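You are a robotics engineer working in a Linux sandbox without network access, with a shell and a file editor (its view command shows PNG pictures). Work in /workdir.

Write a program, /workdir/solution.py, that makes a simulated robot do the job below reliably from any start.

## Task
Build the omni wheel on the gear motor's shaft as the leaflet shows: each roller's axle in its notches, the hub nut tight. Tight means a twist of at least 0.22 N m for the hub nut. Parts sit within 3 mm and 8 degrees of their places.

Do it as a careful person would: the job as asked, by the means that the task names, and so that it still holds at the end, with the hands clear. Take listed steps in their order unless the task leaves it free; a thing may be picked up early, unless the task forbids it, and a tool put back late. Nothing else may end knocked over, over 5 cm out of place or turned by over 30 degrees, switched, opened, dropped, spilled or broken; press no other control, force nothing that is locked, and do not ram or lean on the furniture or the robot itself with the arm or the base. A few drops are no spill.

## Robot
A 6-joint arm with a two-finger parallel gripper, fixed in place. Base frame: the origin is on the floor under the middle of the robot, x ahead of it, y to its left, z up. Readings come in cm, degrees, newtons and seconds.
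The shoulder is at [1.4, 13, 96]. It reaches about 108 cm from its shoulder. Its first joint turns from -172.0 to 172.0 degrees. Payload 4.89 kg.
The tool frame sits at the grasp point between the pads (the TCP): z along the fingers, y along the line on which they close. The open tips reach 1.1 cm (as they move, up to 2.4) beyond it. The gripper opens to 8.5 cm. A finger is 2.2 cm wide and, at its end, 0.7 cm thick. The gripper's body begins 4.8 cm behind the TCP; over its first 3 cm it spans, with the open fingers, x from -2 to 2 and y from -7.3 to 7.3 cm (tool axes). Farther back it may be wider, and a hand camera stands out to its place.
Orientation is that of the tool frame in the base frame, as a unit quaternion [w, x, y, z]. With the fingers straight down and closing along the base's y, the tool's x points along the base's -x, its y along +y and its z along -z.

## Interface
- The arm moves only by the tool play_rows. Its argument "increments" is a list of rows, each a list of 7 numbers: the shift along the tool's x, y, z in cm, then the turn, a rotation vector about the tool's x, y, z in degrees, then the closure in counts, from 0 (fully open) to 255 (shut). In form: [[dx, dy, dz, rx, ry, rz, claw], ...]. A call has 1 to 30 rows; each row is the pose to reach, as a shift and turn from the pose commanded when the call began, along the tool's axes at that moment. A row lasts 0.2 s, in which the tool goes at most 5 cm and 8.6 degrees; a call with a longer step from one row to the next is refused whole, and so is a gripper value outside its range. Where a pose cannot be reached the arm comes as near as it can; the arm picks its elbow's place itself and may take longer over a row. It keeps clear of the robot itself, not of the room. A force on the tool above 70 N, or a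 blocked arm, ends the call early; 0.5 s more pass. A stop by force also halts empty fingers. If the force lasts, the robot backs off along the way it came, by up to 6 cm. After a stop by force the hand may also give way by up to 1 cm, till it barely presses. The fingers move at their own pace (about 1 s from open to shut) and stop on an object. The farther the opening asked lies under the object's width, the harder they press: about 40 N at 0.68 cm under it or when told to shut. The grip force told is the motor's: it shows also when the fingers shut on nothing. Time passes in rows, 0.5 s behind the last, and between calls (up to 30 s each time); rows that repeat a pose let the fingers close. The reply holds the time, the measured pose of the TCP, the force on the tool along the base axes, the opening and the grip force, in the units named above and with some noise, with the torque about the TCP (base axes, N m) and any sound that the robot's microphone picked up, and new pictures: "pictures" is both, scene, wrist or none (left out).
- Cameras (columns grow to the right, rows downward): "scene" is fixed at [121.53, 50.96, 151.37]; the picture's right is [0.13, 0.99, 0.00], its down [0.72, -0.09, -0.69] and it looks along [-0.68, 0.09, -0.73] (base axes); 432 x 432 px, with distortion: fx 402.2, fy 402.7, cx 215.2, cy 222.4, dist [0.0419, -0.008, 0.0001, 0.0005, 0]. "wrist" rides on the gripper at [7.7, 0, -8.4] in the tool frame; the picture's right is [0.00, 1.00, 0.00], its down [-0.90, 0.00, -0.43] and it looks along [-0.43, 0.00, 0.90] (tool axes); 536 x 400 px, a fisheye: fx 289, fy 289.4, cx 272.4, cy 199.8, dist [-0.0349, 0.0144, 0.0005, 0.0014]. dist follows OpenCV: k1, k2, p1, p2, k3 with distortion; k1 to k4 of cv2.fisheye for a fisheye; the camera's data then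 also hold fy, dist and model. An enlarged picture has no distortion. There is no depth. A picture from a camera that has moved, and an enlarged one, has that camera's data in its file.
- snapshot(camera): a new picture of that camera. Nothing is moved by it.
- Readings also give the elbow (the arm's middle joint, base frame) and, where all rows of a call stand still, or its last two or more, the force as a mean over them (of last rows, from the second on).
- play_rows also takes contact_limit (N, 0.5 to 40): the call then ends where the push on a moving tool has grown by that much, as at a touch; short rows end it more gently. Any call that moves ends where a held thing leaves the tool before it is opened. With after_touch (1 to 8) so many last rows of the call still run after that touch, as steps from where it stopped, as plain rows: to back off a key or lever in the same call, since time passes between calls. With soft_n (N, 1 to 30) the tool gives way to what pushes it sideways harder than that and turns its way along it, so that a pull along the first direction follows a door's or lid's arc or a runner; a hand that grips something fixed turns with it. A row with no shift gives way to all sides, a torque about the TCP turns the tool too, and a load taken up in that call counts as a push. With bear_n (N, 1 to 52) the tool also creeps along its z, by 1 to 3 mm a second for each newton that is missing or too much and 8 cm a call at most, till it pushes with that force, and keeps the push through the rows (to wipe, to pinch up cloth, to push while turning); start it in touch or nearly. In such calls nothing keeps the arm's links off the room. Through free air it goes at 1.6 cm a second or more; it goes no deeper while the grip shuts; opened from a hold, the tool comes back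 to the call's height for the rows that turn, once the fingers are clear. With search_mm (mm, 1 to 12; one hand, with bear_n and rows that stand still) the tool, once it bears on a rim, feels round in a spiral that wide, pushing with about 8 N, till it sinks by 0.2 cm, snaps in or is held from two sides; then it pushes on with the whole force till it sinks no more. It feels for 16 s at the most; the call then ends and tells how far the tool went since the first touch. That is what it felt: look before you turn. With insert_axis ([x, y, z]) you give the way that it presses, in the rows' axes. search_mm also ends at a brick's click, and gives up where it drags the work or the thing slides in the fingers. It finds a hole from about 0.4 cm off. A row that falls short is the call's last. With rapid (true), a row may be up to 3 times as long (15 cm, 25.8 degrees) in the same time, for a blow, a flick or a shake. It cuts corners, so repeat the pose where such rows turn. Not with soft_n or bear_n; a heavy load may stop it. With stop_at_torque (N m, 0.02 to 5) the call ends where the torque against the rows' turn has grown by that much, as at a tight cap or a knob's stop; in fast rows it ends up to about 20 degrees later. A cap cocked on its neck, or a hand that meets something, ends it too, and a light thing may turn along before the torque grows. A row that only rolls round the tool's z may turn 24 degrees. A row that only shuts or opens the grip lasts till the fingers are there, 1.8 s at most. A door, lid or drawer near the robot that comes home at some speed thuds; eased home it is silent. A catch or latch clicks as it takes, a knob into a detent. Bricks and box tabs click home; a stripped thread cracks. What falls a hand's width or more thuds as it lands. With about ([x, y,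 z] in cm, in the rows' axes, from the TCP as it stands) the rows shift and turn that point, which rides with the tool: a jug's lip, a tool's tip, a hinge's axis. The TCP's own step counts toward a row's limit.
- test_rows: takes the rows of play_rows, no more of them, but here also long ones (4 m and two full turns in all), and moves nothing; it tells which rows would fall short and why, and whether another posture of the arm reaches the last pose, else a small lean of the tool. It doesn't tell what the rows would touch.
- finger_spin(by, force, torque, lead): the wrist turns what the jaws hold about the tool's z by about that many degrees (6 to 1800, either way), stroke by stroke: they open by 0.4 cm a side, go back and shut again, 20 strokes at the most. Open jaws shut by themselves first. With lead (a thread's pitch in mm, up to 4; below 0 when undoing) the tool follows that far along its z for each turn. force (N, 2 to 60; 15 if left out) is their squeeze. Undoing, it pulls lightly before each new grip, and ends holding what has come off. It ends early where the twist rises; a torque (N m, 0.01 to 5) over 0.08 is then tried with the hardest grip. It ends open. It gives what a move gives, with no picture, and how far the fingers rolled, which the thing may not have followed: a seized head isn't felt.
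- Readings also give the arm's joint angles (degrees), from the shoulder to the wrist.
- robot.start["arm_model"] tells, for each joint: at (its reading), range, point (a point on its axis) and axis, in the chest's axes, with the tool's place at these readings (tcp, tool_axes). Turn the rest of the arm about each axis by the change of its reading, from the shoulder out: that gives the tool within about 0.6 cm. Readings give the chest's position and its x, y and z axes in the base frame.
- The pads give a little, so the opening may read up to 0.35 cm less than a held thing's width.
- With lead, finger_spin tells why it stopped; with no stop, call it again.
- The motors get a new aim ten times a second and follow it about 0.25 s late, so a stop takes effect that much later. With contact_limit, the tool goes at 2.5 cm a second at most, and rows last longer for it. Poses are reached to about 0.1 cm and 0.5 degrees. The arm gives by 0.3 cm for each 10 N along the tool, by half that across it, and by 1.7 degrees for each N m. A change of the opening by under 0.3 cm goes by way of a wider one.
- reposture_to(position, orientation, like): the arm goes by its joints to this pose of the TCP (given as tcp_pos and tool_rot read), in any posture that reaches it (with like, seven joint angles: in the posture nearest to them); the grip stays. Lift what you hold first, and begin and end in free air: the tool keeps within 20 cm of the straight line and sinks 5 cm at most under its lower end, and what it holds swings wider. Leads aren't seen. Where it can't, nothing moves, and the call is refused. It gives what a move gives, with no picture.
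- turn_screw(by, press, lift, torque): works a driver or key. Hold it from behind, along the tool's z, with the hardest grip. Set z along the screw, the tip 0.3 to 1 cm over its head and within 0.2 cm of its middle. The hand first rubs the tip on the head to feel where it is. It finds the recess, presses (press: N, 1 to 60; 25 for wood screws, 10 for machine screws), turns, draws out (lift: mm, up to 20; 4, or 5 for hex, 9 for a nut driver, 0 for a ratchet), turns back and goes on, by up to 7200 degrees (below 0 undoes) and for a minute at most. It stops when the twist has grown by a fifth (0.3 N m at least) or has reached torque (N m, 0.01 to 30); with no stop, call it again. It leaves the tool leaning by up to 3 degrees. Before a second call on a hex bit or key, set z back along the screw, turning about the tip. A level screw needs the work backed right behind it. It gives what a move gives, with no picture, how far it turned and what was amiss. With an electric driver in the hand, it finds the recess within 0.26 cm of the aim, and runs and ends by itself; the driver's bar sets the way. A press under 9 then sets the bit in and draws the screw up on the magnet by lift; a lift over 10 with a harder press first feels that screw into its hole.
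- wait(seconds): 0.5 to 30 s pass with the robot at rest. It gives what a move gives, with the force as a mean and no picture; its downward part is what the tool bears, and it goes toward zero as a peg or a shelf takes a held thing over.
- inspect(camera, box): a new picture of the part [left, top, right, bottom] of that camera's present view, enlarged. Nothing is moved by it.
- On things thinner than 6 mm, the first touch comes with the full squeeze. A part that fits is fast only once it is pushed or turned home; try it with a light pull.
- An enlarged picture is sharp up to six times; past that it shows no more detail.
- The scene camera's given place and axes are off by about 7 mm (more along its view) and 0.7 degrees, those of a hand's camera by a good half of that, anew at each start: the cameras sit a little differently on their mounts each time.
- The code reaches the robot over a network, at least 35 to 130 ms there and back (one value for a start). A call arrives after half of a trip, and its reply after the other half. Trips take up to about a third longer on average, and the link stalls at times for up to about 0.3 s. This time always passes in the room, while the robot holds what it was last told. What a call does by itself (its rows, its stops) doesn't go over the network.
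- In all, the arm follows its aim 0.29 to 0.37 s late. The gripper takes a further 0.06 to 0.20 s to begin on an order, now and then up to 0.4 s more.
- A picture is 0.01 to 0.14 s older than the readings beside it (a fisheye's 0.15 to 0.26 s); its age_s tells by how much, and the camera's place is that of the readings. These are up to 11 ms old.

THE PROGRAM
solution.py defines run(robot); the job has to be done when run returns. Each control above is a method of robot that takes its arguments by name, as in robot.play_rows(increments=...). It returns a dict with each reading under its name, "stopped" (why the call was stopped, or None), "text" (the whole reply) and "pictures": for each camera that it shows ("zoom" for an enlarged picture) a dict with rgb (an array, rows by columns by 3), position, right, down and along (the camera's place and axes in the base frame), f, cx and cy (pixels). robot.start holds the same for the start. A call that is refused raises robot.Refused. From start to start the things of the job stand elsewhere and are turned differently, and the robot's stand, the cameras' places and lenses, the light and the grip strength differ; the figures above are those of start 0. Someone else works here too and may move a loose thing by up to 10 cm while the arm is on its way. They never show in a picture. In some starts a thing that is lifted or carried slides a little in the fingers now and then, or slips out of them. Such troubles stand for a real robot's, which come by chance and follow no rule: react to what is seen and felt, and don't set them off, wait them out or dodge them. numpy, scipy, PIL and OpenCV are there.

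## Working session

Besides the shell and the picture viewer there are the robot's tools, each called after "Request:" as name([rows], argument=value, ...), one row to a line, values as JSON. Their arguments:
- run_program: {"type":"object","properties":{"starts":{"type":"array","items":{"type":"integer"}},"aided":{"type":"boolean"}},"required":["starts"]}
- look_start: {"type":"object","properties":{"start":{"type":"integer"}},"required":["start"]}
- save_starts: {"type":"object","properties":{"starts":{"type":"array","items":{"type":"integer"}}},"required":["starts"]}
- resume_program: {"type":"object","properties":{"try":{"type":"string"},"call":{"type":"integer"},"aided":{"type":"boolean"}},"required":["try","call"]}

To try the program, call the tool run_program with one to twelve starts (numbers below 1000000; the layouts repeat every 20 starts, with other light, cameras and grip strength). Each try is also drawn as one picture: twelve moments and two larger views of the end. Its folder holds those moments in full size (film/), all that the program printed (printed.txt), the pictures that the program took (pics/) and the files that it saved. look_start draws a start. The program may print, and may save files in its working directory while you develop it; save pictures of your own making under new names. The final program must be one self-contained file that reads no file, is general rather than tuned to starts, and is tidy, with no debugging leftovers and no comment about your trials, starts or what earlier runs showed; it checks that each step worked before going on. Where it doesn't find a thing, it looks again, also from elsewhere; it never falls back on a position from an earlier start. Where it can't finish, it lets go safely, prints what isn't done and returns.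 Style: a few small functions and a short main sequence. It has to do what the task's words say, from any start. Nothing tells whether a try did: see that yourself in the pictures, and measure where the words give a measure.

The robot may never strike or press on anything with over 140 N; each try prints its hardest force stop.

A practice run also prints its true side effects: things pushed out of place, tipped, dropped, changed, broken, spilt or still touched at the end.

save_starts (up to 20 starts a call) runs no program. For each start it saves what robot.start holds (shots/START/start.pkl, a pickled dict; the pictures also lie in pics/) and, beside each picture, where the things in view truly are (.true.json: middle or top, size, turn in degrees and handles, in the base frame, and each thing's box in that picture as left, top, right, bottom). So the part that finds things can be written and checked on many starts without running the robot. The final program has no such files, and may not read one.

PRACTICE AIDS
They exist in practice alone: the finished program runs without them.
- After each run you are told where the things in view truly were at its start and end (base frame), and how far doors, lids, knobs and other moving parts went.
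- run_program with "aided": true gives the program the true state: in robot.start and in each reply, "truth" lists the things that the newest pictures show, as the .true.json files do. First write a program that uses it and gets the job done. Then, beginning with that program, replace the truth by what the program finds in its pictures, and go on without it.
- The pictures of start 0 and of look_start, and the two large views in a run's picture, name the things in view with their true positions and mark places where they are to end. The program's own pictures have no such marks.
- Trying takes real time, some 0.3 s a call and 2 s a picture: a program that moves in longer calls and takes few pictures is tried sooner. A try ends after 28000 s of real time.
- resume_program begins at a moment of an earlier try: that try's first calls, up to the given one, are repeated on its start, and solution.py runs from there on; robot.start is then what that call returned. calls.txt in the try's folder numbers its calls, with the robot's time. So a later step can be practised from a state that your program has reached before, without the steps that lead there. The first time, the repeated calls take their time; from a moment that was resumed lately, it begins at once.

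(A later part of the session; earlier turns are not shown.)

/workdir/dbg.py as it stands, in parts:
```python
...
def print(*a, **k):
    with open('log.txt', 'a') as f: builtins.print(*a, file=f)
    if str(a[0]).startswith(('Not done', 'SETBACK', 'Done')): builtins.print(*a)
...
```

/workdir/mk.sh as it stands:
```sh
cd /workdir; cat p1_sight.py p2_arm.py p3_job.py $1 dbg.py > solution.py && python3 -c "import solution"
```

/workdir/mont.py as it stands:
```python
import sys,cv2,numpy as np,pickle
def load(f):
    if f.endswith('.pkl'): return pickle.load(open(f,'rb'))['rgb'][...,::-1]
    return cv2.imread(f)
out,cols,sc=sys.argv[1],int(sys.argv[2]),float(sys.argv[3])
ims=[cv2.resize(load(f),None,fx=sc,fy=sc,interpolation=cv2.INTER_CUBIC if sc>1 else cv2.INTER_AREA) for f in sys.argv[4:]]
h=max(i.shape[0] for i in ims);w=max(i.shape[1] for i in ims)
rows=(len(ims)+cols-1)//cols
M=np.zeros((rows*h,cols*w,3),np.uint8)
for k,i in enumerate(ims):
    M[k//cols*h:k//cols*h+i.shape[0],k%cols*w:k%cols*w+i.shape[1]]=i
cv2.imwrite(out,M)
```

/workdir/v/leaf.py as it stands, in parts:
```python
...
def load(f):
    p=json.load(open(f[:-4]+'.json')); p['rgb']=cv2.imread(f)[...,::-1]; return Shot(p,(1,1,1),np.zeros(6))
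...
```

Request:
run_program(starts=[100,101,102,103,104,105,106,107,108,109,110,111])

```text
start 100: the program ran to its end; ended at 746 s after 382 calls; force stops 0; side effects: none; picture: runs/026_start100/film.png
truly, at the start (base frame, cm): notched hub middle [37.0, 71.1, 75.5], turned -128.0 degrees; hub cover middle [72.7, 74.7, 74.9], turned -103.0 degrees; roller middle [52.5, 59.0, 75.3], turned -148.0 degrees; roller middle [43.8, 48.7, 76.1], turned -30.0 degrees; roller middle [27.2, 52.4, 75.3], turned -21.0 degrees; roller middle [75.6, 62.0, 75.3], turned -54.0 degrees; roller middle [56.7, 74.0, 75.3], turned -42.0 degrees; roller middle [85.2, 51.3, 75.3], turned 52.0 degrees; hub nut middle [72.1, 47.1, 74.8], turned -109.0 degrees; thumb nut middle [18.5, 51.8, 74.8], turned -90.0 degrees; thumb nut middle [18.5, 57.8, 74.8], turned -90.0 degrees
truly, at the end (base frame, cm): notched hub middle [53.0, 66.8, 83.1], turned 180.0 degrees; hub cover middle [53.0, 66.8, 83.7], turned -120.0 degrees; roller middle [47.0, 66.9, 82.4], turned 180.0 degrees; roller middle [50.0, 61.7, 82.4], turned -120.0 degrees; roller middle [50.1, 72.0, 82.4], turned -60.0 degrees; roller middle [56.0, 72.0, 82.4], turned -120.0 degrees; roller middle [56.0, 61.7, 82.4], turned -60.0 degrees; roller middle [59.0, 66.9, 82.4], turned 180.0 degrees; hub nut middle [53.0, 66.8, 85.5], turned -104.0 degrees; roller board middle [49.6, 52.2, 74.5], turned 4.0 degrees; leaflet middle [54.5, 98.0, 87.3], turned 10.0 degrees; laser scanner middle [19.5, 72.8, 75.9], turned 0.0 degrees; thumb nut middle [18.5, 63.8, 74.8], turned -90.0 degrees
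Done: the wheel is built and its nut is tight.

start 101: the program ran to its end; ended at 820 s after 433 calls; force stops 0; side effects: none; picture: runs/026_start101/film.png
truly, at the start (base frame, cm): notched hub middle [33.1, 67.8, 75.5], turned -161.0 degrees; hub cover middle [77.0, 72.8, 74.9], turned 75.0 degrees; roller middle [26.4, 49.7, 75.3], turned -69.0 degrees; roller middle [60.6, 61.2, 75.3], turned -52.0 degrees; roller middle [42.9, 52.9, 76.2], turned -93.0 degrees; roller middle [58.3, 48.0, 76.1], turned 33.0 degrees; roller middle [57.7, 69.1, 75.9], turned 98.0 degrees; roller middle [48.4, 76.5, 75.3], turned 84.0 degrees; hub nut middle [78.8, 56.6, 74.8], turned 12.0 degrees; thumb nut middle [18.5, 51.8, 74.8], turned -90.0 degrees; camera mast middle [-3.2, 52.3, 79.9], turned 0.0 degrees; stereo camera middle [8.5, 51.3, 75.3], turned 0.0 degrees; thumb nut middle [18.5, 57.8, 74.8], turned -90.0 degrees; stop cap middle [9.5, 57.8, 75.2], turned 0.0 degrees; thumb nut middle [18.5, 63.8, 74.8], turned -90.0 degrees; antenna middle [-8.5, 52.3, 79.2], turned -90.0 degrees
truly, at the end (base frame, cm): notched hub middle [53.0, 66.8, 83.1], turned 179.0 degrees; hub cover middle [53.1, 66.8, 83.7], turned 59.0 degrees; roller middle [59.0, 66.7, 82.4], turned 0.0 degrees; roller middle [56.0, 61.5, 82.4], turned -60.0 degrees; roller middle [56.2, 72.0, 82.4], turned -120.0 degrees; roller middle [50.0, 61.7, 82.4], turned -121.0 degrees; roller middle [47.0, 66.8, 82.4], turned 179.0 degrees; roller middle [50.1, 72.0, 82.4], turned 119.0 degrees; hub nut middle [53.0, 66.8, 85.5], turned 12.0 degrees; roller board middle [54.8, 51.5, 74.5], turned -3.0 degrees; leaflet middle [54.9, 94.0, 87.3], turned 0.0 degrees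; laser scanner middle [19.5, 72.8, 75.9], turned 0.0 degrees
Done: the wheel is built and its nut is tight.

start 102: the program ran to its end; ended at 810 s after 423 calls; force stops 0; side effects: none; picture: runs/026_start102/film.png
truly, at the start (base frame, cm): notched hub middle [22.9, 67.1, 75.5], turned 25.0 degrees; hub cover middle [72.5, 58.9, 74.9], turned -116.0 degrees; roller middle [24.9, 43.9, 76.1], turned 75.0 degrees; roller middle [46.3, 58.2, 75.9], turned -163.0 degrees; roller middle [55.1, 66.4, 75.3], turned 130.0 degrees; roller middle [38.2, 62.2, 75.9], turned -71.0 degrees; roller middle [48.2, 43.7, 76.1], turned -76.0 degrees; roller middle [37.0, 70.1, 75.3], turned -142.0 degrees; hub nut middle [55.9, 57.1, 74.8], turned 68.0 degrees; roller board middle [37.4, 47.1, 74.5], turned 0.0 degrees
truly, at the end (base frame, cm): notched hub middle [43.0, 61.8, 83.1], turned 1.0 degrees; hub cover middle [43.0, 61.8, 83.7], turned -119.0 degrees; roller middle [49.0, 61.9, 82.4], turned -179.0 degrees; roller middle [46.1, 56.7, 82.4], turned 121.0 degrees; roller middle [45.9, 67.1, 82.4], turned -119.0 degrees; roller middle [37.0, 61.7, 82.4], turned 1.0 degrees; roller middle [40.1, 56.6, 82.4], turned -119.0 degrees; roller middle [39.9, 67.0, 82.4], turned 121.0 degrees; hub nut middle [43.0, 61.8, 85.5], turned 91.0 degrees; roller board middle [37.8, 47.2, 74.5], turned 0.0 degrees; leaflet middle [47.8, 91.0, 87.3], turned -4.0 degrees; laser scanner middle [9.5, 67.8, 75.9], turned 0.0 degrees; thumb nut middle [8.5, 58.8, 74.8], turned -90.0 degrees
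Setback: the fingers met something above the roller.
Done: the wheel is built and its nut is tight.

start 103: the program ran to its end; ended at 855 s after 446 calls; force stops 0; side effects: none; picture: runs/026_start103/film.png
truly, at the start (base frame, cm): notched hub middle [33.3, 71.1, 75.5], turned 30.0 degrees; hub cover middle [73.5, 73.5, 74.9], turned -44.0 degrees; roller middle [61.6, 60.6, 75.3], turned 170.0 degrees; roller middle [42.2, 47.5, 75.7], turned -12.0 degrees; roller middle [50.1, 49.5, 76.1], turned -72.0 degrees; roller middle [24.4, 49.7, 75.3], turned -37.0 degrees; roller middle [50.7, 62.8, 75.9], turned -124.0 degrees; roller middle [89.0, 57.9, 75.3], turned -139.0 degrees; hub nut middle [77.1, 59.6, 74.8], turned 145.0 degrees; thumb nut middle [18.5, 51.8, 74.8], turned -90.0 degrees; thumb nut middle [18.5, 57.8, 74.8], turned -90.0 degrees; stereo camera middle [8.5, 51.3, 75.3], turned 0.0 degrees; camera mast middle [-3.2, 52.3, 79.9], turned 0.0 degrees; stop cap middle [9.5, 57.8, 75.2], turned 0.0 degrees; thumb nut middle [18.5, 63.8, 74.8], turned -90.0 degrees; laser scanner middle [19.5, 72.8, 75.9], turned 0.0 degrees
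truly, at the end (base frame, cm): notched hub middle [53.0, 66.8, 83.1], turned 1.0 degrees; hub cover middle [53.0, 66.8, 83.7], turned -59.0 degrees; roller middle [56.0, 61.6, 82.4], turned 121.0 degrees; roller middle [50.0, 61.6, 82.4], turned -119.0 degrees; roller middle [55.9, 72.0, 82.4], turned -119.0 degrees; roller middle [49.8, 71.9, 82.4], turned -59.0 degrees; roller middle [47.1, 66.7, 82.4], turned 1.0 degrees; roller middle [59.0, 66.9, 82.4], turned 1.0 degrees; hub nut middle [53.0, 66.8, 85.5], turned 127.0 degrees; roller board middle [49.0, 52.5, 74.5], turned 0.0 degrees; leaflet middle [50.5, 98.1, 87.3], turned 6.0 degrees; laser scanner middle [19.5, 72.8, 75.9], turned 0.0 degrees; thumb nut middle [18.5, 63.8, 74.8], turned -90.0 degrees
Setback: the hub is not where it was.
Done: the wheel is built and its nut is tight.

start 104: the program ran to its end; ended at 1045 s after 557 calls; force stops 0; side effects: none; picture: runs/026_start104/film.png
truly, at the start (base frame, cm): notched hub middle [32.1, 64.8, 75.5], turned -178.0 degrees; hub cover middle [72.0, 69.5, 74.9], turned -87.0 degrees; roller middle [24.9, 48.2, 75.3], turned -42.0 degrees; roller middle [44.2, 66.3, 75.3], turned -51.0 degrees; roller middle [47.3, 57.6, 75.7], turned 76.0 degrees; roller middle [64.5, 62.8, 75.4], turned -175.0 degrees; roller middle [58.4, 71.1, 75.3], turned -118.0 degrees; roller middle [71.9, 50.9, 75.3], turned 89.0 degrees; hub nut middle [84.4, 52.6, 74.8], turned 5.0 degrees
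truly, at the end (base frame, cm): notched hub middle [53.0, 61.8, 83.1], turned 120.0 degrees; hub cover middle [53.0, 61.8, 83.7], turned -60.0 degrees; roller middle [50.0, 67.0, 82.4], turned -60.0 degrees; roller middle [56.0, 67.0, 82.4], turned 60.0 degrees; roller middle [55.9, 56.6, 82.4], turned 120.0 degrees; roller middle [59.0, 61.9, 82.4], turned -1.0 degrees; roller middle [47.1, 61.9, 82.4], turned 0.0 degrees; roller middle [50.0, 56.6, 82.4], turned 60.0 degrees; hub nut middle [53.0, 61.8, 85.5], turned 10.0 degrees; roller board middle [49.0, 47.5, 74.5], turned 0.0 degrees; leaflet middle [45.8, 90.2, 87.3], turned 7.0 degrees; laser scanner middle [19.5, 67.8, 75.9], turned 0.0 degrees; thumb nut middle [18.5, 58.8, 74.8], turned -90.0 degrees
Setback: the arm was stopped: stopped in row 1: the held thing left the tool.
Setback: the arm was stopped: stopped in row 1: the held thing left the tool.
Done: the wheel is built and its nut is tight.

start 105: the program ran to its end; ended at 791 s after 409 calls; force stops 0; side effects: none; picture: runs/026_start105/film.png
truly, at the start (base frame, cm): notched hub middle [42.2, 67.9, 75.5], turned -2.0 degrees; hub cover middle [74.6, 67.2, 74.9], turned -107.0 degrees; roller middle [30.6, 48.2, 75.3], turned -150.0 degrees; roller middle [36.7, 55.8, 75.3], turned -177.0 degrees; roller middle [51.0, 47.5, 76.1], turned 0.0 degrees; roller middle [80.1, 48.5, 75.3], turned -87.0 degrees; roller middle [58.2, 72.9, 75.3], turned 45.0 degrees; roller middle [66.1, 53.9, 75.3], turned 15.0 degrees; hub nut middle [90.7, 57.6, 74.8], turned 39.0 degrees
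truly, at the end (base frame, cm): notched hub middle [58.0, 61.8, 83.1], turned -60.0 degrees; hub cover middle [58.0, 61.8, 83.7], turned -120.0 degrees; roller middle [55.0, 67.0, 82.4], turned 120.0 degrees; roller middle [61.0, 67.0, 82.4], turned 60.0 degrees; roller middle [55.0, 56.6, 82.4], turned -120.0 degrees; roller middle [63.9, 61.8, 82.4], turned 0.0 degrees; roller middle [52.0, 61.8, 82.4], turned 0.0 degrees; roller middle [61.1, 56.6, 82.4], turned -60.0 degrees; hub nut middle [58.0, 61.8, 85.5], turned 19.0 degrees; roller board middle [54.0, 47.5, 74.5], turned 0.0 degrees; leaflet middle [66.8, 90.2, 87.3], turned 5.0 degrees; laser scanner middle [24.5, 67.8, 75.9], turned 0.0 degrees; thumb nut middle [23.5, 58.8, 74.8], turned -90.0 degrees
Done: the wheel is built and its nut is tight.

start 106: the program ran to its end; ended at 831 s after 432 calls; force stops 0; side effects: none; picture: runs/026_start106/film.png
truly, at the start (base frame, cm): notched hub middle [69.1, 28.5, 75.5], turned 86.0 degrees; hub cover middle [97.2, 0.6, 74.9], turned -177.0 degrees; roller middle [52.0, 23.9, 75.3], turned -49.0 degrees; roller middle [76.6, 10.3, 75.9], turned -60.0 degrees; roller middle [52.1, 19.9, 75.3], turned -29.0 degrees; roller middle [61.1, 9.7, 76.2], turned -81.0 degrees; roller middle [79.4, 2.7, 75.5], turned 134.0 degrees; roller middle [88.9, -13.2, 75.3], turned -57.0 degrees; hub nut middle [91.5, 15.4, 74.8], turned 102.0 degrees; thumb nut middle [46.2, 27.1, 74.8], turned -135.0 degrees; thumb nut middle [50.4, 31.3, 74.8], turned -135.0 degrees; thumb nut middle [54.7, 35.6, 74.8], turned -135.0 degrees; stereo camera middle [38.7, 33.8, 75.3], turned -45.0 degrees; stop cap middle [44.1, 37.7, 75.2], turned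 -45.0 degrees; roller board middle [69.5, 5.1, 74.5], turned -45.0 degrees; camera mast middle [31.2, 42.8, 79.9], turned -45.0 degrees
truly, at the end (base frame, cm): notched hub middle [81.2, 13.3, 83.1], turned 75.0 degrees; hub cover middle [81.2, 13.3, 83.7], turned -165.0 degrees; roller middle [75.4, 11.8, 82.4], turned -165.0 degrees; roller middle [76.9, 17.5, 82.4], turned -45.0 degrees; roller middle [87.0, 14.8, 82.4], turned -165.0 degrees; roller middle [82.7, 19.0, 82.4], turned -105.0 degrees; roller middle [79.6, 7.4, 82.4], turned 75.0 degrees; roller middle [85.4, 9.0, 82.4], turned -45.0 degrees; hub nut middle [81.2, 13.3, 85.5], turned 50.0 degrees; roller board middle [69.5, 4.9, 74.5], turned -45.0 degrees; leaflet middle [100.9, 37.2, 87.3], turned -43.0 degrees; laser scanner middle [61.7, 41.2, 75.9], turned -45.0 degrees; thumb nut middle [54.7, 35.6, 74.8], turned -135.0 degrees
Done: the wheel is built and its nut is tight.

start 107: the program ran to its end; ended at 797 s after 406 calls; force stops 0; side effects: none; picture: runs/026_start107/film.png
truly, at the start (base frame, cm): notched hub middle [28.2, 75.7, 75.5], turned -178.0 degrees; hub cover middle [58.8, 72.4, 74.9], turned 96.0 degrees; roller middle [22.8, 54.8, 76.1], turned -87.0 degrees; roller middle [45.2, 81.0, 75.3], turned 1.0 degrees; roller middle [17.1, 68.1, 75.3], turned 10.0 degrees; roller middle [76.6, 62.7, 75.3], turned 80.0 degrees; roller middle [50.4, 51.3, 75.3], turned -73.0 degrees; roller middle [37.3, 55.5, 76.1], turned -3.0 degrees; hub nut middle [67.5, 60.1, 74.8], turned 138.0 degrees
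truly, at the end (base frame, cm): notched hub middle [43.0, 71.8, 83.1], turned 180.0 degrees; hub cover middle [43.0, 71.8, 83.7], turned 120.0 degrees; roller middle [40.1, 66.6, 82.4], turned 59.0 degrees; roller middle [37.0, 71.9, 82.4], turned 0.0 degrees; roller middle [46.1, 76.9, 82.4], turned -120.0 degrees; roller middle [49.0, 71.7, 82.4], turned 180.0 degrees; roller middle [46.0, 66.6, 82.4], turned -60.0 degrees; roller middle [40.1, 77.0, 82.4], turned -60.0 degrees; hub nut middle [43.0, 71.8, 85.5], turned 127.0 degrees; roller board middle [40.4, 58.1, 74.5], turned 2.0 degrees; leaflet middle [49.8, 101.1, 87.3], turned -15.0 degrees; laser scanner middle [9.5, 77.8, 75.9], turned 0.0 degrees; thumb nut middle [8.5, 68.8, 74.8], turned -90.0 degrees
Setback: the arm was stopped: stopped in row 1: the held thing left the tool.
Done: the wheel is built and its nut is tight.

start 108: the program ran to its end; ended at 2291 s after 1422 calls; force stops 0; side effects: ow roller4 on the floor; picture: runs/026_start108/film.png
truly, at the start (base frame, cm): notched hub middle [38.0, 68.6, 75.5], turned -86.0 degrees; hub cover middle [76.7, 64.0, 74.9], turned 171.0 degrees; roller middle [32.6, 52.6, 75.3], turned 155.0 degrees; roller middle [58.0, 45.2, 76.1], turned 34.0 degrees; roller middle [50.8, 59.2, 75.4], turned 83.0 degrees; roller middle [42.9, 49.9, 76.2], turned -142.0 degrees; roller middle [60.9, 56.8, 75.9], turned -86.0 degrees; roller middle [91.9, 56.2, 75.3], turned 109.0 degrees; hub nut middle [57.0, 74.8, 74.8], turned -29.0 degrees; thumb nut middle [23.5, 52.8, 74.8], turned -90.0 degrees; thumb nut middle [23.5, 58.8, 74.8], turned -90.0 degrees; thumb nut middle [23.5, 46.8, 74.8], turned -90.0 degrees; stop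 cap middle [14.5, 52.8, 75.2], turned 0.0 degrees; laser scanner middle [24.5, 67.8, 75.9], turned 0.0 degrees; stereo camera middle [13.5, 46.3, 75.3], turned 0.0 degrees; camera mast middle [1.8, 47.3, 79.9], turned 0.0 degrees
truly, at the end (base frame, cm): notched hub middle [58.0, 61.8, 83.1], turned -118.0 degrees; hub cover middle [76.7, 64.0, 74.9], turned 171.0 degrees; roller middle [61.1, 56.7, 82.4], turned 122.0 degrees; roller middle [64.0, 62.0, 82.4], turned -178.0 degrees; roller middle [60.8, 67.0, 82.4], turned 62.0 degrees; roller middle [54.8, 66.9, 82.4], turned -58.0 degrees; roller middle [75.1, -31.6, 1.4], turned -12.0 degrees; roller middle [52.1, 61.5, 82.4], turned -178.0 degrees; hub nut middle [57.0, 74.8, 74.8], turned -29.0 degrees; camera mast middle [1.8, 47.3, 79.9], turned 0.0 degrees; stop cap middle [14.5, 52.8, 75.2], turned 0.0 degrees; stereo camera middle [13.5, 46.3, 75.3], turned 0.0 degrees; thumb nut middle [23.5, 52.8, 74.8], turned -90.0 degrees; thumb nut middle [23.5, 58.8, 74.8], turned -90.0 degrees; thumb nut middle [23.5, 46.8, 74.8], turned -90.0 degrees; antenna middle [-3.5, 47.3, 79.2], turned -90.0 degrees
Setback: the fingers met something above the hub.
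Setback: the arm was stopped: stopped in row 3: the held thing left the tool.
Setback: the roller is not where it was.
Setback: the arm was stopped: stopped in row 3: the held thing left the tool.
Setback: no loose roller is in sight.
Setback: no loose roller is in sight.
Setback: no loose roller is in sight.
Setback: no loose roller is in sight.
Setback: no loose roller is in sight.
Setback: the fingers met something above the roller.
Setback: the fingers met something above the roller.
Setback: the fingers met something above the roller.
Setback: no loose roller is in sight.
Setback: no loose roller is in sight.
Setback: no loose roller is in sight.
Setback: no loose roller is in sight.
Setback: no loose roller is in sight.
Setback: no loose roller is in sight.
Setback: no loose roller is in sight.
Not done: lay the six rollers in their notches, put the cover on, screw the nut tight. The trouble: no loose roller is in sight.

start 109: the program ran to its end; ended at 791 s after 408 calls; force stops 0; side effects: none; picture: runs/026_start109/film.png
truly, at the start (base frame, cm): notched hub middle [31.1, 56.6, 75.5], turned -13.0 degrees; hub cover middle [73.2, 61.5, 74.9], turned -89.0 degrees; roller middle [46.0, 46.8, 75.3], turned 68.0 degrees; roller middle [45.5, 64.7, 75.3], turned -116.0 degrees; roller middle [20.3, 40.5, 75.3], turned 57.0 degrees; roller middle [60.0, 59.2, 75.3], turned -6.0 degrees; roller middle [52.5, 43.0, 76.2], turned -27.0 degrees; roller middle [67.2, 36.2, 75.3], turned -65.0 degrees; hub nut middle [62.6, 50.6, 74.8], turned 148.0 degrees; camera mast middle [-8.2, 42.3, 79.9], turned 0.0 degrees; stop cap middle [4.5, 47.8, 75.2], turned 0.0 degrees; top deck middle [-1.2, 61.8, 76.7], turned 0.0 degrees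; stereo camera middle [3.5, 41.3, 75.3], turned 0.0 degrees; antenna middle [-13.5, 42.3, 79.2], turned -90.0 degrees; thumb nut middle [13.5, 53.8, 74.8], turned -90.0 degrees; thumb nut middle [13.5, 47.8, 74.8], turned -90.0 degrees
truly, at the end (base frame, cm): notched hub middle [48.0, 56.8, 83.1], turned -60.0 degrees; hub cover middle [48.0, 56.8, 83.7], turned -60.0 degrees; roller middle [42.0, 56.7, 82.4], turned -180.0 degrees; roller middle [45.0, 61.9, 82.4], turned -60.0 degrees; roller middle [45.1, 51.6, 82.4], turned -120.0 degrees; roller middle [51.0, 51.6, 82.4], turned -60.0 degrees; roller middle [50.9, 62.0, 82.4], turned -120.0 degrees; roller middle [54.0, 56.8, 82.4], turned 0.0 degrees; hub nut middle [48.0, 56.8, 85.5], turned 123.0 degrees; roller board middle [47.2, 41.5, 74.5], turned 4.0 degrees; leaflet middle [50.5, 87.9, 87.3], turned -10.0 degrees; laser scanner middle [14.5, 62.8, 75.9], turned 0.0 degrees; thumb nut middle [13.5, 53.8, 74.8], turned -90.0 degrees
Done: the wheel is built and its nut is tight.

start 110: the program ran to its end; ended at 812 s after 389 calls; force stops 0; side effects: none; picture: runs/026_start110/film.png
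truly, at the start (base frame, cm): notched hub middle [44.7, 61.4, 75.5], turned -34.0 degrees; hub cover middle [71.8, 29.6, 74.9], turned -152.0 degrees; roller middle [47.4, 43.4, 75.3], turned -131.0 degrees; roller middle [27.5, 52.5, 75.3], turned -114.0 degrees; roller middle [57.9, 21.5, 75.3], turned 113.0 degrees; roller middle [45.2, 32.5, 76.1], turned 142.0 degrees; roller middle [65.2, 17.7, 75.3], turned 134.0 degrees; roller middle [61.3, 31.7, 75.3], turned 127.0 degrees; hub nut middle [81.4, 18.1, 74.8], turned 8.0 degrees
truly, at the end (base frame, cm): notched hub middle [56.4, 45.1, 83.1], turned -43.0 degrees; hub cover middle [56.4, 45.1, 83.7], turned -163.0 degrees; roller middle [52.0, 49.2, 82.4], turned -43.0 degrees; roller middle [57.7, 50.9, 82.4], turned 77.0 degrees; roller middle [60.8, 41.1, 82.4], turned 138.0 degrees; roller middle [62.1, 46.8, 82.4], turned -163.0 degrees; roller middle [55.2, 39.3, 82.4], turned 77.0 degrees; roller middle [50.7, 43.3, 82.4], turned -163.0 degrees; hub nut middle [56.4, 45.1, 85.5], turned -10.0 degrees; roller board middle [44.2, 35.7, 74.5], turned -42.0 degrees; leaflet middle [78.1, 60.8, 87.3], turned -54.0 degrees; laser scanner middle [37.0, 73.0, 75.9], turned -45.0 degrees; thumb nut middle [29.9, 67.4, 74.8], turned -135.0 degrees
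Setback: the fingers missed the nut.
Done: the wheel is built and its nut is tight.

start 111: the program ran to its end; ended at 826 s after 423 calls; force stops 0; side effects: none; picture: runs/026_start111/film.png
truly, at the start (base frame, cm): notched hub middle [32.4, 62.7, 75.5], turned 92.0 degrees; hub cover middle [68.8, 63.1, 74.9], turned -64.0 degrees; roller middle [25.0, 45.9, 75.3], turned -74.0 degrees; roller middle [40.0, 47.5, 76.1], turned 0.0 degrees; roller middle [47.5, 62.1, 75.8], turned -93.0 degrees; roller middle [51.3, 55.3, 75.5], turned -15.0 degrees; roller middle [76.1, 45.5, 75.3], turned 43.0 degrees; roller middle [48.1, 44.2, 76.1], turned 167.0 degrees; hub nut middle [90.1, 60.3, 74.8], turned 158.0 degrees
truly, at the end (base frame, cm): notched hub middle [53.0, 61.8, 83.1], turned 60.0 degrees; hub cover middle [53.0, 61.7, 83.7], turned -60.0 degrees; roller middle [50.0, 66.9, 82.4], turned -60.0 degrees; roller middle [56.0, 66.9, 82.4], turned -120.0 degrees; roller middle [47.0, 61.8, 82.4], turned 0.0 degrees; roller middle [56.1, 56.6, 82.4], turned -60.0 degrees; roller middle [59.0, 61.7, 82.4], turned -180.0 degrees; roller middle [49.9, 56.7, 82.4], turned 60.0 degrees; hub nut middle [53.0, 61.8, 85.5], turned -161.0 degrees; roller board middle [49.0, 47.5, 74.5], turned 0.0 degrees; leaflet middle [43.9, 90.3, 87.3], turned 18.0 degrees; laser scanner middle [19.5, 67.8, 75.9], turned 0.0 degrees; thumb nut middle [18.5, 58.8, 74.8], turned -90.0 degrees
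Setback: the nut is not where it was.
Done: the wheel is built and its nut is tight.
```

```bash
cd /workdir; sh mk.sh; R=runs/026_start108; python3 - <<'EOF'
import json,glob
for f in sorted(glob.glob('/workdir/runs/026_start108/pics/*.json'))[:3]: print(f, list(json.load(open(f)).keys()))
EOF
ls $R
```

```text
/workdir/runs/026_start108/pics/000_scene.json ['position', 'right', 'down', 'along', 'f', 'cx', 'cy', 'fy', 'dist', 'model', 'age_s']
/workdir/runs/026_start108/pics/000_wrist.json ['position', 'right', 'down', 'along', 'f', 'cx', 'cy', 'fy', 'dist', 'model', 'age_s']
/workdir/runs/026_start108/pics/001_scene.json ['position', 'right', 'down', 'along', 'f', 'cx', 'cy', 'fy', 'dist', 'model', 'age_s']
calls.txt
film
film.png
pics
printed.txt
solution.py
```

Request:
run_program(starts=[108,102], aided=true)

```text
start 108: the program ran to its end; ended at 823 s after 428 calls; force stops 0; side effects: none; picture: runs/027_start108/film.png
truly, at the start (base frame, cm): notched hub middle [38.0, 68.6, 75.5], turned -86.0 degrees; hub cover middle [76.7, 64.0, 74.9], turned 171.0 degrees; roller middle [32.6, 52.6, 75.3], turned 155.0 degrees; roller middle [58.0, 45.2, 76.1], turned 34.0 degrees; roller middle [50.8, 59.2, 75.4], turned 83.0 degrees; roller middle [42.9, 49.9, 76.2], turned -142.0 degrees; roller middle [60.9, 56.8, 75.9], turned -86.0 degrees; roller middle [91.9, 56.2, 75.3], turned 109.0 degrees; hub nut middle [57.0, 74.8, 74.8], turned -29.0 degrees; thumb nut middle [23.5, 52.8, 74.8], turned -90.0 degrees; thumb nut middle [23.5, 58.8, 74.8], turned -90.0 degrees; thumb nut middle [23.5, 46.8, 74.8], turned -90.0 degrees; stop cap middle [14.5, 52.8, 75.2], turned 0.0 degrees; laser scanner middle [24.5, 67.8, 75.9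], turned 0.0 degrees; stereo camera middle [13.5, 46.3, 75.3], turned 0.0 degrees; camera mast middle [1.8, 47.3, 79.9], turned 0.0 degrees
truly, at the end (base frame, cm): notched hub middle [58.0, 61.8, 83.1], turned -120.0 degrees; hub cover middle [58.0, 61.8, 83.7], turned -180.0 degrees; roller middle [55.0, 66.9, 82.4], turned 120.0 degrees; roller middle [64.1, 61.9, 82.4], turned 0.0 degrees; roller middle [52.0, 61.8, 82.4], turned -180.0 degrees; roller middle [55.0, 56.5, 82.4], turned 60.0 degrees; roller middle [61.0, 56.6, 82.4], turned -60.0 degrees; roller middle [60.9, 67.0, 82.4], turned 60.0 degrees; hub nut middle [58.0, 61.8, 85.5], turned -68.0 degrees; roller board middle [57.9, 48.5, 74.5], turned 2.0 degrees; leaflet middle [60.6, 90.9, 87.3], turned 5.0 degrees; laser scanner middle [24.5, 67.8, 75.9], turned 0.0 degrees; thumb nut middle [23.5, 58.8, 74.8], turned -90.0 degrees
SETBACK mount_rollers the roller is not where it was 123
Done: the wheel is built and its nut is tight.

start 102: the program ran to its end; ended at 782 s after 403 calls; force stops 0; side effects: none; picture: runs/027_start102/film.png
truly, at the start (base frame, cm): notched hub middle [22.9, 67.1, 75.5], turned 25.0 degrees; hub cover middle [72.5, 58.9, 74.9], turned -116.0 degrees; roller middle [24.9, 43.9, 76.1], turned 75.0 degrees; roller middle [46.3, 58.2, 75.9], turned -163.0 degrees; roller middle [55.1, 66.4, 75.3], turned 130.0 degrees; roller middle [38.2, 62.2, 75.9], turned -71.0 degrees; roller middle [48.2, 43.7, 76.1], turned -76.0 degrees; roller middle [37.0, 70.1, 75.3], turned -142.0 degrees; hub nut middle [55.9, 57.1, 74.8], turned 68.0 degrees; roller board middle [37.4, 47.1, 74.5], turned 0.0 degrees
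truly, at the end (base frame, cm): notched hub middle [43.0, 61.8, 83.1], turned 0.0 degrees; hub cover middle [43.0, 61.8, 83.7], turned -120.0 degrees; roller middle [49.0, 61.7, 82.4], turned 180.0 degrees; roller middle [46.1, 56.7, 82.4], turned 120.0 degrees; roller middle [46.0, 66.9, 82.4], turned -120.0 degrees; roller middle [37.0, 61.8, 82.4], turned 0.0 degrees; roller middle [40.1, 56.6, 82.4], turned 60.0 degrees; roller middle [40.0, 67.0, 82.4], turned 120.0 degrees; hub nut middle [43.0, 61.8, 85.5], turned 90.0 degrees; roller board middle [37.4, 47.1, 74.5], turned 0.0 degrees; leaflet middle [47.8, 91.0, 87.3], turned -4.0 degrees; laser scanner middle [9.5, 67.8, 75.9], turned 0.0 degrees; thumb nut middle [8.5, 58.8, 74.8], turned -90.0 degrees
Done: the wheel is built and its nut is tight.
```

```bash
cd /workdir && cat > v/ls.py <<'EOF'
import json,glob,sys,numpy as np
run,a,b=sys.argv[1],int(sys.argv[2]),int(sys.argv[3])
out=[]
for f in sorted(glob.glob(f'/workdir/runs/{run}/pics/*.json'),key=lambda f:int(f.split('/')[-1].split('_')[0])):
    n=int(f.split('/')[-1].split('_')[0])
    if a<=n<=b:
        p=json.load(open(f)); o,d=np.array(p['position']),np.array(p['along']); q=o+d*(75-o[2])/d[2]
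        out.append('%d%s z%.0f (%.0f,%.0f)'%(n,f.split('_')[-1][0],o[2],q[0],q[1]))
print('; '.join(out))
EOF
python3 v/ls.py 026_start108 40 440; echo; python3 v/ls.py 026_start102 40 220
```

```text
41w z120 (46,53); 44z z99 (48,67); 48z z99 (65,53); 50z z100 (54,63); 54z z91 (51,59); 65z z89 (43,58); 78z z100 (64,61); 82z z94 (61,57); 93z z92 (76,43); 107z z101 (39,73); 110z z93 (38,69); 125z z102 (63,62); 128z z102 (57,67); 130z z100 (40,72); 133z z92 (38,69); 153z z102 (63,62); 155z z102 (57,67); 158w z120 (26,63); 160w z116 (50,99); 162w z116 (96,60); 164w z120 (65,31); 166w z120 (69,9); 169w z117 (105,21); 171w z122 (91,45); 173w z122 (53,80); 177w z117 (10,101); 179w z120 (4,64); 181w z119 (47,50); 184z z99 (48,68); 187z z99 (65,53); 189z z100 (50,69); 193z z92 (48,66); 206z z100 (62,64); 217z z102 (63,62); 219z z102 (57,67); 221z z102 (63,62); 224z z102 (57,67); 226z z100 (35,57); 229z z91 (32,53); 242z z95 (52,64); 253z z102 (63,62); 255z z102 (57,67); 257z z101 (83,45); 260z z92 (79,42); 269z z102 (63,62); 271z z102 (57,67); 273z z101 (83,45); 275z z100 (46,61); 279z z91 (43,57); 291z z95 (57,68); 302z z102 (63,62); 304z z102 (57,67); 306z z97 (97,60); 310z z85 (92,56); 319z z85 (74,57); 331z z101 (74,59); 334z z92 (71,56); 347z z95 (63,58); 358z z102 (63,62); 360z z102 (57,67); 363z z100 (62,49); 366z z92 (58,45); 378z z95 (64,64); 389z z102 (63,62); 391z z102 (57,67); 393z z101 (46,54); 397z z94 (43,50); 402z z93 (43,50); 418z z102 (63,62); 421z z102 (57,67); 423z z100 (15,58); 425w z120 (26,63); 427w z116 (50,99); 429w z116 (96,61); 431w z120 (64,31); 433w z120 (69,9); 435w z117 (104,21); 437w z122 (91,45); 439w z122 (53,80)

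42z z99 (32,65); 46z z99 (51,54); 48z z100 (39,74); 52z z90 (37,70); 63z z90 (30,57); 77z z100 (49,62); 80z z90 (46,59); 91z z88 (61,52); 104z z101 (41,67); 108z z90 (39,62); 118z z89 (22,56); 131z z100 (24,71); 134z z92 (23,68); 148z z99 (46,64); 159z z102 (48,63); 162z z102 (41,66); 164z z102 (48,62); 166z z102 (41,67); 168z z101 (23,60); 172z z92 (22,55); 185z z95 (37,63); 196z z102 (48,63); 198z z102 (41,67); 201z z101 (64,55); 204z z91 (61,52); 217z z95 (48,57)
```

```bash
cd /workdir && P=runs/026_start108/pics; python3 mont.py v/m.png 4 0.62 $P/110_zoom.png $P/133_zoom.png $P/153_zoom.png $P/184_zoom.png $P/397_zoom.png $P/402_zoom.png $P/418_zoom.png $P/425_wrist.png; sed -n '100,150p' runs/026_start108/calls.txt | awk '{printf "%s:%s%s ", $1,$2,($4=="play_rows"?"":"*")}'; echo; sed -n '366,396p' runs/026_start108/calls.txt | awk '{printf "%s:%s%s ", $1,$2,($4=="play_rows"?"":"*")}'
```

```text
100:154.9 101:158.0 102:158.1* 103:162.0 104:162.1* 105:164.8 106:164.9* 107:167.4 108:169.3 109:169.3* 110:170.9 111:172.1 112:173.5 113:175.8 114:177.4 115:178.4 116:180.0 117:181.5 118:182.4 119:184.0 120:185.1 121:186.4 122:187.7 123:190.0 124:191.1 125:195.6 126:195.7* 127:199.6 128:199.7* 129:203.4 130:203.5* 131:205.8 132:205.8* 133:209.0 134:209.0* 135:211.4 136:211.5* 137:213.8 138:213.9* 139:216.2 140:216.3* 141:220.8 142:220.8* 143:224.3 144:224.4* 145:229.2 146:231.3 147:231.4* 148:233.7 149:233.8* 150:236.9 
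366:567.4 367:568.7 368:570.0 369:571.9 370:573.0 371:577.9 372:578.0* 373:581.9 374:582.0* 375:586.0 376:586.0* 377:588.5 378:588.5* 379:590.9 380:590.9* 381:594.0 382:594.1* 383:596.4 384:596.5* 385:598.8 386:598.9* 387:601.2 388:601.3* 389:605.8 390:605.8* 391:609.4 392:609.4* 393:614.1 394:616.2 395:616.3* 396:618.6 
```

View /workdir/v/m.png

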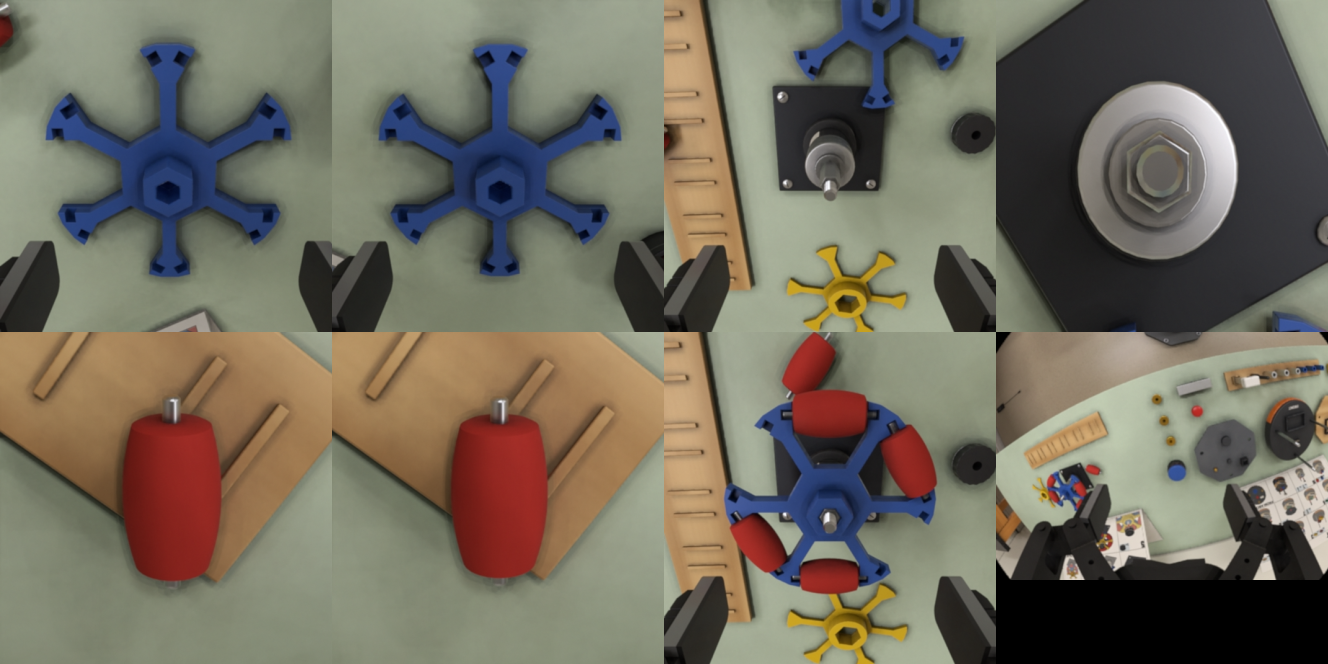

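```bash
cd /workdir && P=runs/026_start108/pics; python3 mont.py v/m.png 4 0.62 $P/093_zoom.png $P/257_zoom.png $P/260_zoom.png $P/273_zoom.png $P/164_wrist.png $P/431_wrist.png $P/000_scene.png $P/107_zoom.png
```

```text
(no output)
```

View /workdir/v/m.png

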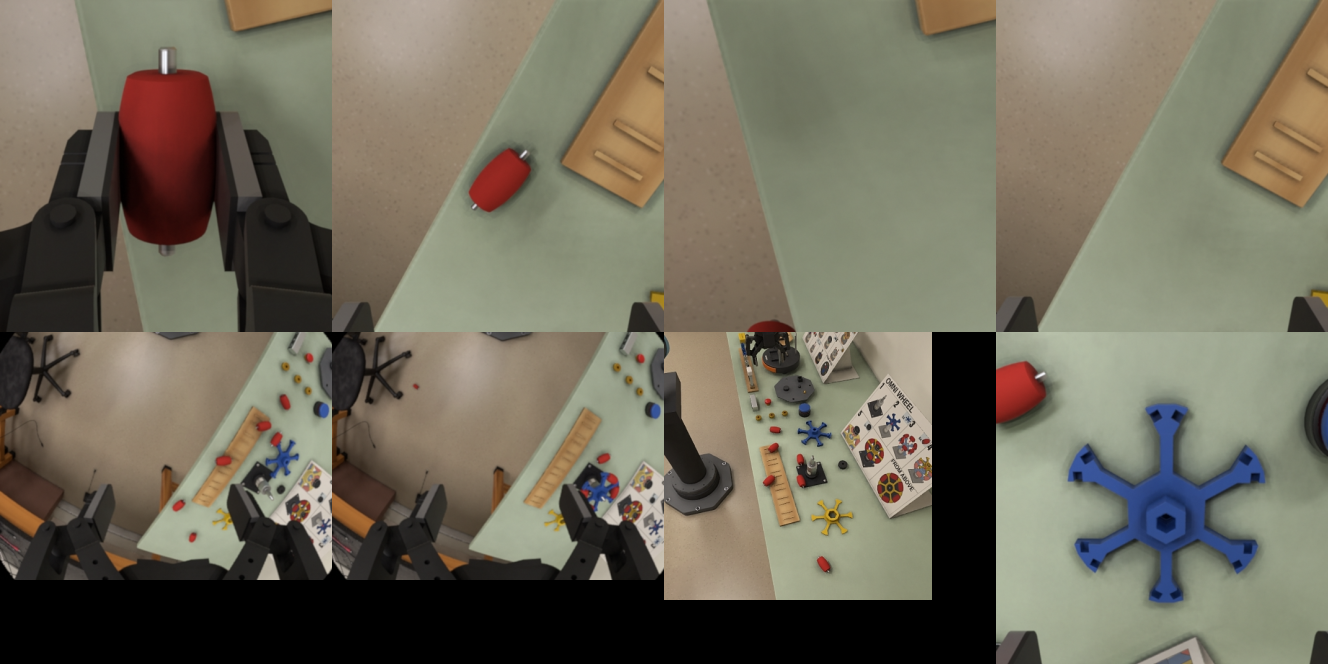

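```bash
cd /workdir; cat > solution.py <<'EOF'
def run(robot):
    print(robot.start['text'][:700])
EOF
python3 v/ls.py 026_start102 217 345; grep -h -B1 "met something" runs/0{12,14,15,16,17,18,23,25,27}_start*/log.txt | grep -v "^--" | cut -c1-170
```

```text
217z z95 (48,57); 228z z102 (48,63); 230z z102 (41,66); 232z z100 (32,61); 236z z91 (30,56); 249z z95 (42,68); 259z z102 (48,63); 261z z102 (41,66); 264z z100 (27,48); 267z z92 (25,44); 280z z95 (49,64); 292z z102 (48,62); 294z z102 (41,67); 296z z100 (52,47); 299z z92 (49,44); 313z z102 (48,63); 315z z102 (41,67); 318z z101 (52,47); 321z z92 (49,46); 334z z95 (42,56); 345z z102 (48,62)
   t=261 ['contact_limit'] stopped: row 6: the force on the tool changed by as F [0.9, 0.1, 0.4] miss [-0.17 0.06 -1.57 | 0.5 0.2 -0.5]
SETBACK mount_rollers the fingers met something above the roller 159
   t=293 ['contact_limit'] stopped: row 5: the force on the tool changed by as F [-0.5, -0.5, 0.3] miss [0.01 0.07 -1.95 | 0.3 0.4 -0.2]
SETBACK mount_rollers the fingers met something above the roller 179
   t=928 [87.28, -6.72, 85.03] ['contact_limit'] stopped: row 7: the force on the tool changed by as F [0.2, -0.4, 1.6] miss [-0.12 0.01 -1.27 | -0.3 -0.2 -0.3]
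SETBACK strip_wheel the fingers met something above the roller 363grep: runs/012_start*/log.txt: No such file or directory
grep: runs/016_start*/log.txt: No such file or directory
```

Request:
resume_program(try="026_start108", call=113)

```text
start 108: the program ran to its end; ended at 176 s after 0 calls; force stops 0; side effects: none; picture: runs/028_start108/film.png
truly, at the start (base frame, cm): notched hub middle [38.0, 68.6, 75.5], turned -86.0 degrees; hub cover middle [76.7, 64.0, 74.9], turned 171.0 degrees; roller middle [32.6, 52.6, 75.3], turned 155.0 degrees; roller middle [58.0, 45.2, 76.1], turned 34.0 degrees; roller middle [50.8, 59.2, 75.4], turned 83.0 degrees; roller middle [42.9, 49.9, 76.2], turned -142.0 degrees; roller middle [60.9, 56.8, 75.9], turned -86.0 degrees; roller middle [91.9, 56.2, 75.3], turned 109.0 degrees; hub nut middle [57.0, 74.8, 74.8], turned -29.0 degrees; thumb nut middle [23.5, 52.8, 74.8], turned -90.0 degrees; thumb nut middle [23.5, 58.8, 74.8], turned -90.0 degrees; thumb nut middle [23.5, 46.8, 74.8], turned -90.0 degrees; stop cap middle [14.5, 52.8, 75.2], turned 0.0 degrees; laser scanner middle [24.5, 67.8, 75.9], turned 0.0 degrees; stereo camera middle [13.5, 46.3, 75.3], turned 0.0 degrees; camera mast middle [1.8, 47.3, 79.9], turned 0.0 degrees
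truly, at the end (base frame, cm): notched hub middle [38.0, 68.6, 75.5], turned -86.0 degrees; hub cover middle [76.7, 64.0, 74.9], turned 171.0 degrees; roller middle [32.6, 52.6, 75.3], turned 155.0 degrees; roller middle [58.0, 45.2, 76.1], turned 34.0 degrees; roller middle [43.6, 57.3, 75.3], turned 88.0 degrees; roller middle [42.9, 49.9, 76.2], turned -142.0 degrees; roller middle [79.1, 42.3, 75.4], turned -102.0 degrees; roller middle [91.9, 56.2, 75.3], turned 109.0 degrees; hub nut middle [57.0, 74.8, 74.8], turned -29.0 degrees; laser scanner middle [24.5, 67.8, 75.9], turned 0.0 degrees; thumb nut middle [23.5, 58.8, 74.8], turned -90.0 degrees; thumb nut middle [23.5, 52.8, 74.8], turned -90.0 degrees; thumb nut middle [23.5, 46.8, 74.8], turned -90.0 degrees; stop cap middle [14.5, 52.8, 75.2], turned 0.0 degrees; roller board middle [57.8, 48.5, 74.5], turned 2.0 degrees; deck rest middle [8.8, 66.8, 74.8], turned 0.0 degrees
time_s: 175.8
tcp_pos: [37.96, 68.77, 77.85]
tool_rot: [0.0, 0.885, -0.466, 0.0]
ft_force: [0.1, 0.1, -0.4]
mean force: [-0.03, 0.33, 0.08]
wrist_torque: [0.0, -0.04, -0.01]
width: 4.07
grip_force: 0.1
joint angles: [54.9, 49.0, 0.0, 74.8, 123.8, 90.0, -69.6]
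elbow: [24.1, 26.67, 123.64]
joints allow a turn about the tool's z of: [240.0, -100.0]
chest position: [0.0, 0.01, 96.01]
chest axes: [[1.0, 0.0, 0.0], [0.0, 1.0, 0.0], [0.0, 0.0, 1.0]]
```

```bash
cd /workdir && sed -n '82,100p' runs/026_start108/calls.txt | awk '{printf "%s:%s%s ", $1,$2,($4=="play_rows"?"":"*")}'; echo; sed -n '255,275p' runs/026_start102/calls.txt | awk '{printf "%s:%s%s ", $1,$2,($4=="play_rows"?"":"*")}'; cat > solution.py <<'EOF'
def run(robot):
    print(' | '.join(l for l in robot.start['text'].split('\n') if l.startswith(('tcp','ft_','mean','width','stopped','time'))))
EOF
```

```text
82:130.0 83:131.1 84:132.2 85:136.2 86:136.2* 87:137.3 88:139.2 89:139.3* 90:141.1 91:142.2 92:143.7 93:146.2 94:147.7 95:148.8 96:150.1 97:151.4 98:152.9 99:154.0 100:154.9 
255:394.7 256:394.8* 257:397.9 258:398.0* 259:400.0 260:401.9 261:401.9* 262:403.7 263:404.8 264:406.1 265:407.7 266:408.8 267:409.9 268:411.1 269:412.4 270:413.9 271:415.0 272:415.8 273:418.1 274:418.2* 275:422.1 
```

Request:
resume_program(try="026_start108", call=93)

```text
start 108: the program ran to its end; ended at 146 s after 0 calls; force stops 0; side effects: none; picture: runs/029_start108/film.png
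truly, at the start (base frame, cm): notched hub middle [38.0, 68.6, 75.5], turned -86.0 degrees; hub cover middle [76.7, 64.0, 74.9], turned 171.0 degrees; roller middle [32.6, 52.6, 75.3], turned 155.0 degrees; roller middle [58.0, 45.2, 76.1], turned 34.0 degrees; roller middle [50.8, 59.2, 75.4], turned 83.0 degrees; roller middle [42.9, 49.9, 76.2], turned -142.0 degrees; roller middle [60.9, 56.8, 75.9], turned -86.0 degrees; roller middle [91.9, 56.2, 75.3], turned 109.0 degrees; hub nut middle [57.0, 74.8, 74.8], turned -29.0 degrees; thumb nut middle [23.5, 52.8, 74.8], turned -90.0 degrees; thumb nut middle [23.5, 58.8, 74.8], turned -90.0 degrees; thumb nut middle [23.5, 46.8, 74.8], turned -90.0 degrees; stop cap middle [14.5, 52.8, 75.2], turned 0.0 degrees; laser scanner middle [24.5, 67.8, 75.9], turned 0.0 degrees; stereo camera middle [13.5, 46.3, 75.3], turned 0.0 degrees; camera mast middle [1.8, 47.3, 79.9], turned 0.0 degrees
truly, at the end (base frame, cm): notched hub middle [38.0, 68.6, 75.5], turned -86.0 degrees; hub cover middle [76.7, 64.0, 74.9], turned 171.0 degrees; roller middle [32.6, 52.6, 75.3], turned 155.0 degrees; roller middle [58.0, 45.2, 76.1], turned 34.0 degrees; roller middle [43.6, 57.3, 75.3], turned 88.0 degrees; roller middle [42.9, 49.9, 76.2], turned -142.0 degrees; roller middle [79.1, 42.3, 75.4], turned -102.0 degrees; roller middle [91.9, 56.2, 75.3], turned 109.0 degrees; hub nut middle [57.0, 74.8, 74.8], turned -29.0 degrees; laser scanner middle [24.5, 67.8, 75.9], turned 0.0 degrees; thumb nut middle [23.5, 58.8, 74.8], turned -90.0 degrees; thumb nut middle [23.5, 52.8, 74.8], turned -90.0 degrees; thumb nut middle [23.5, 46.8, 74.8], turned -90.0 degrees; roller board middle [57.8, 48.5, 74.5], turned 2.0 degrees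; top deck middle [8.8, 66.8, 76.7], turned 0.0 degrees; leaflet middle [60.6, 90.9, 87.3], turned 5.0 degrees
time_s: 146.2 | tcp_pos: [37.44, 68.4, 78.39] | ft_force: [0.1, 0.1, -0.4] | mean force: [-0.01, 0.32, 0.1] | width: 4.07
```

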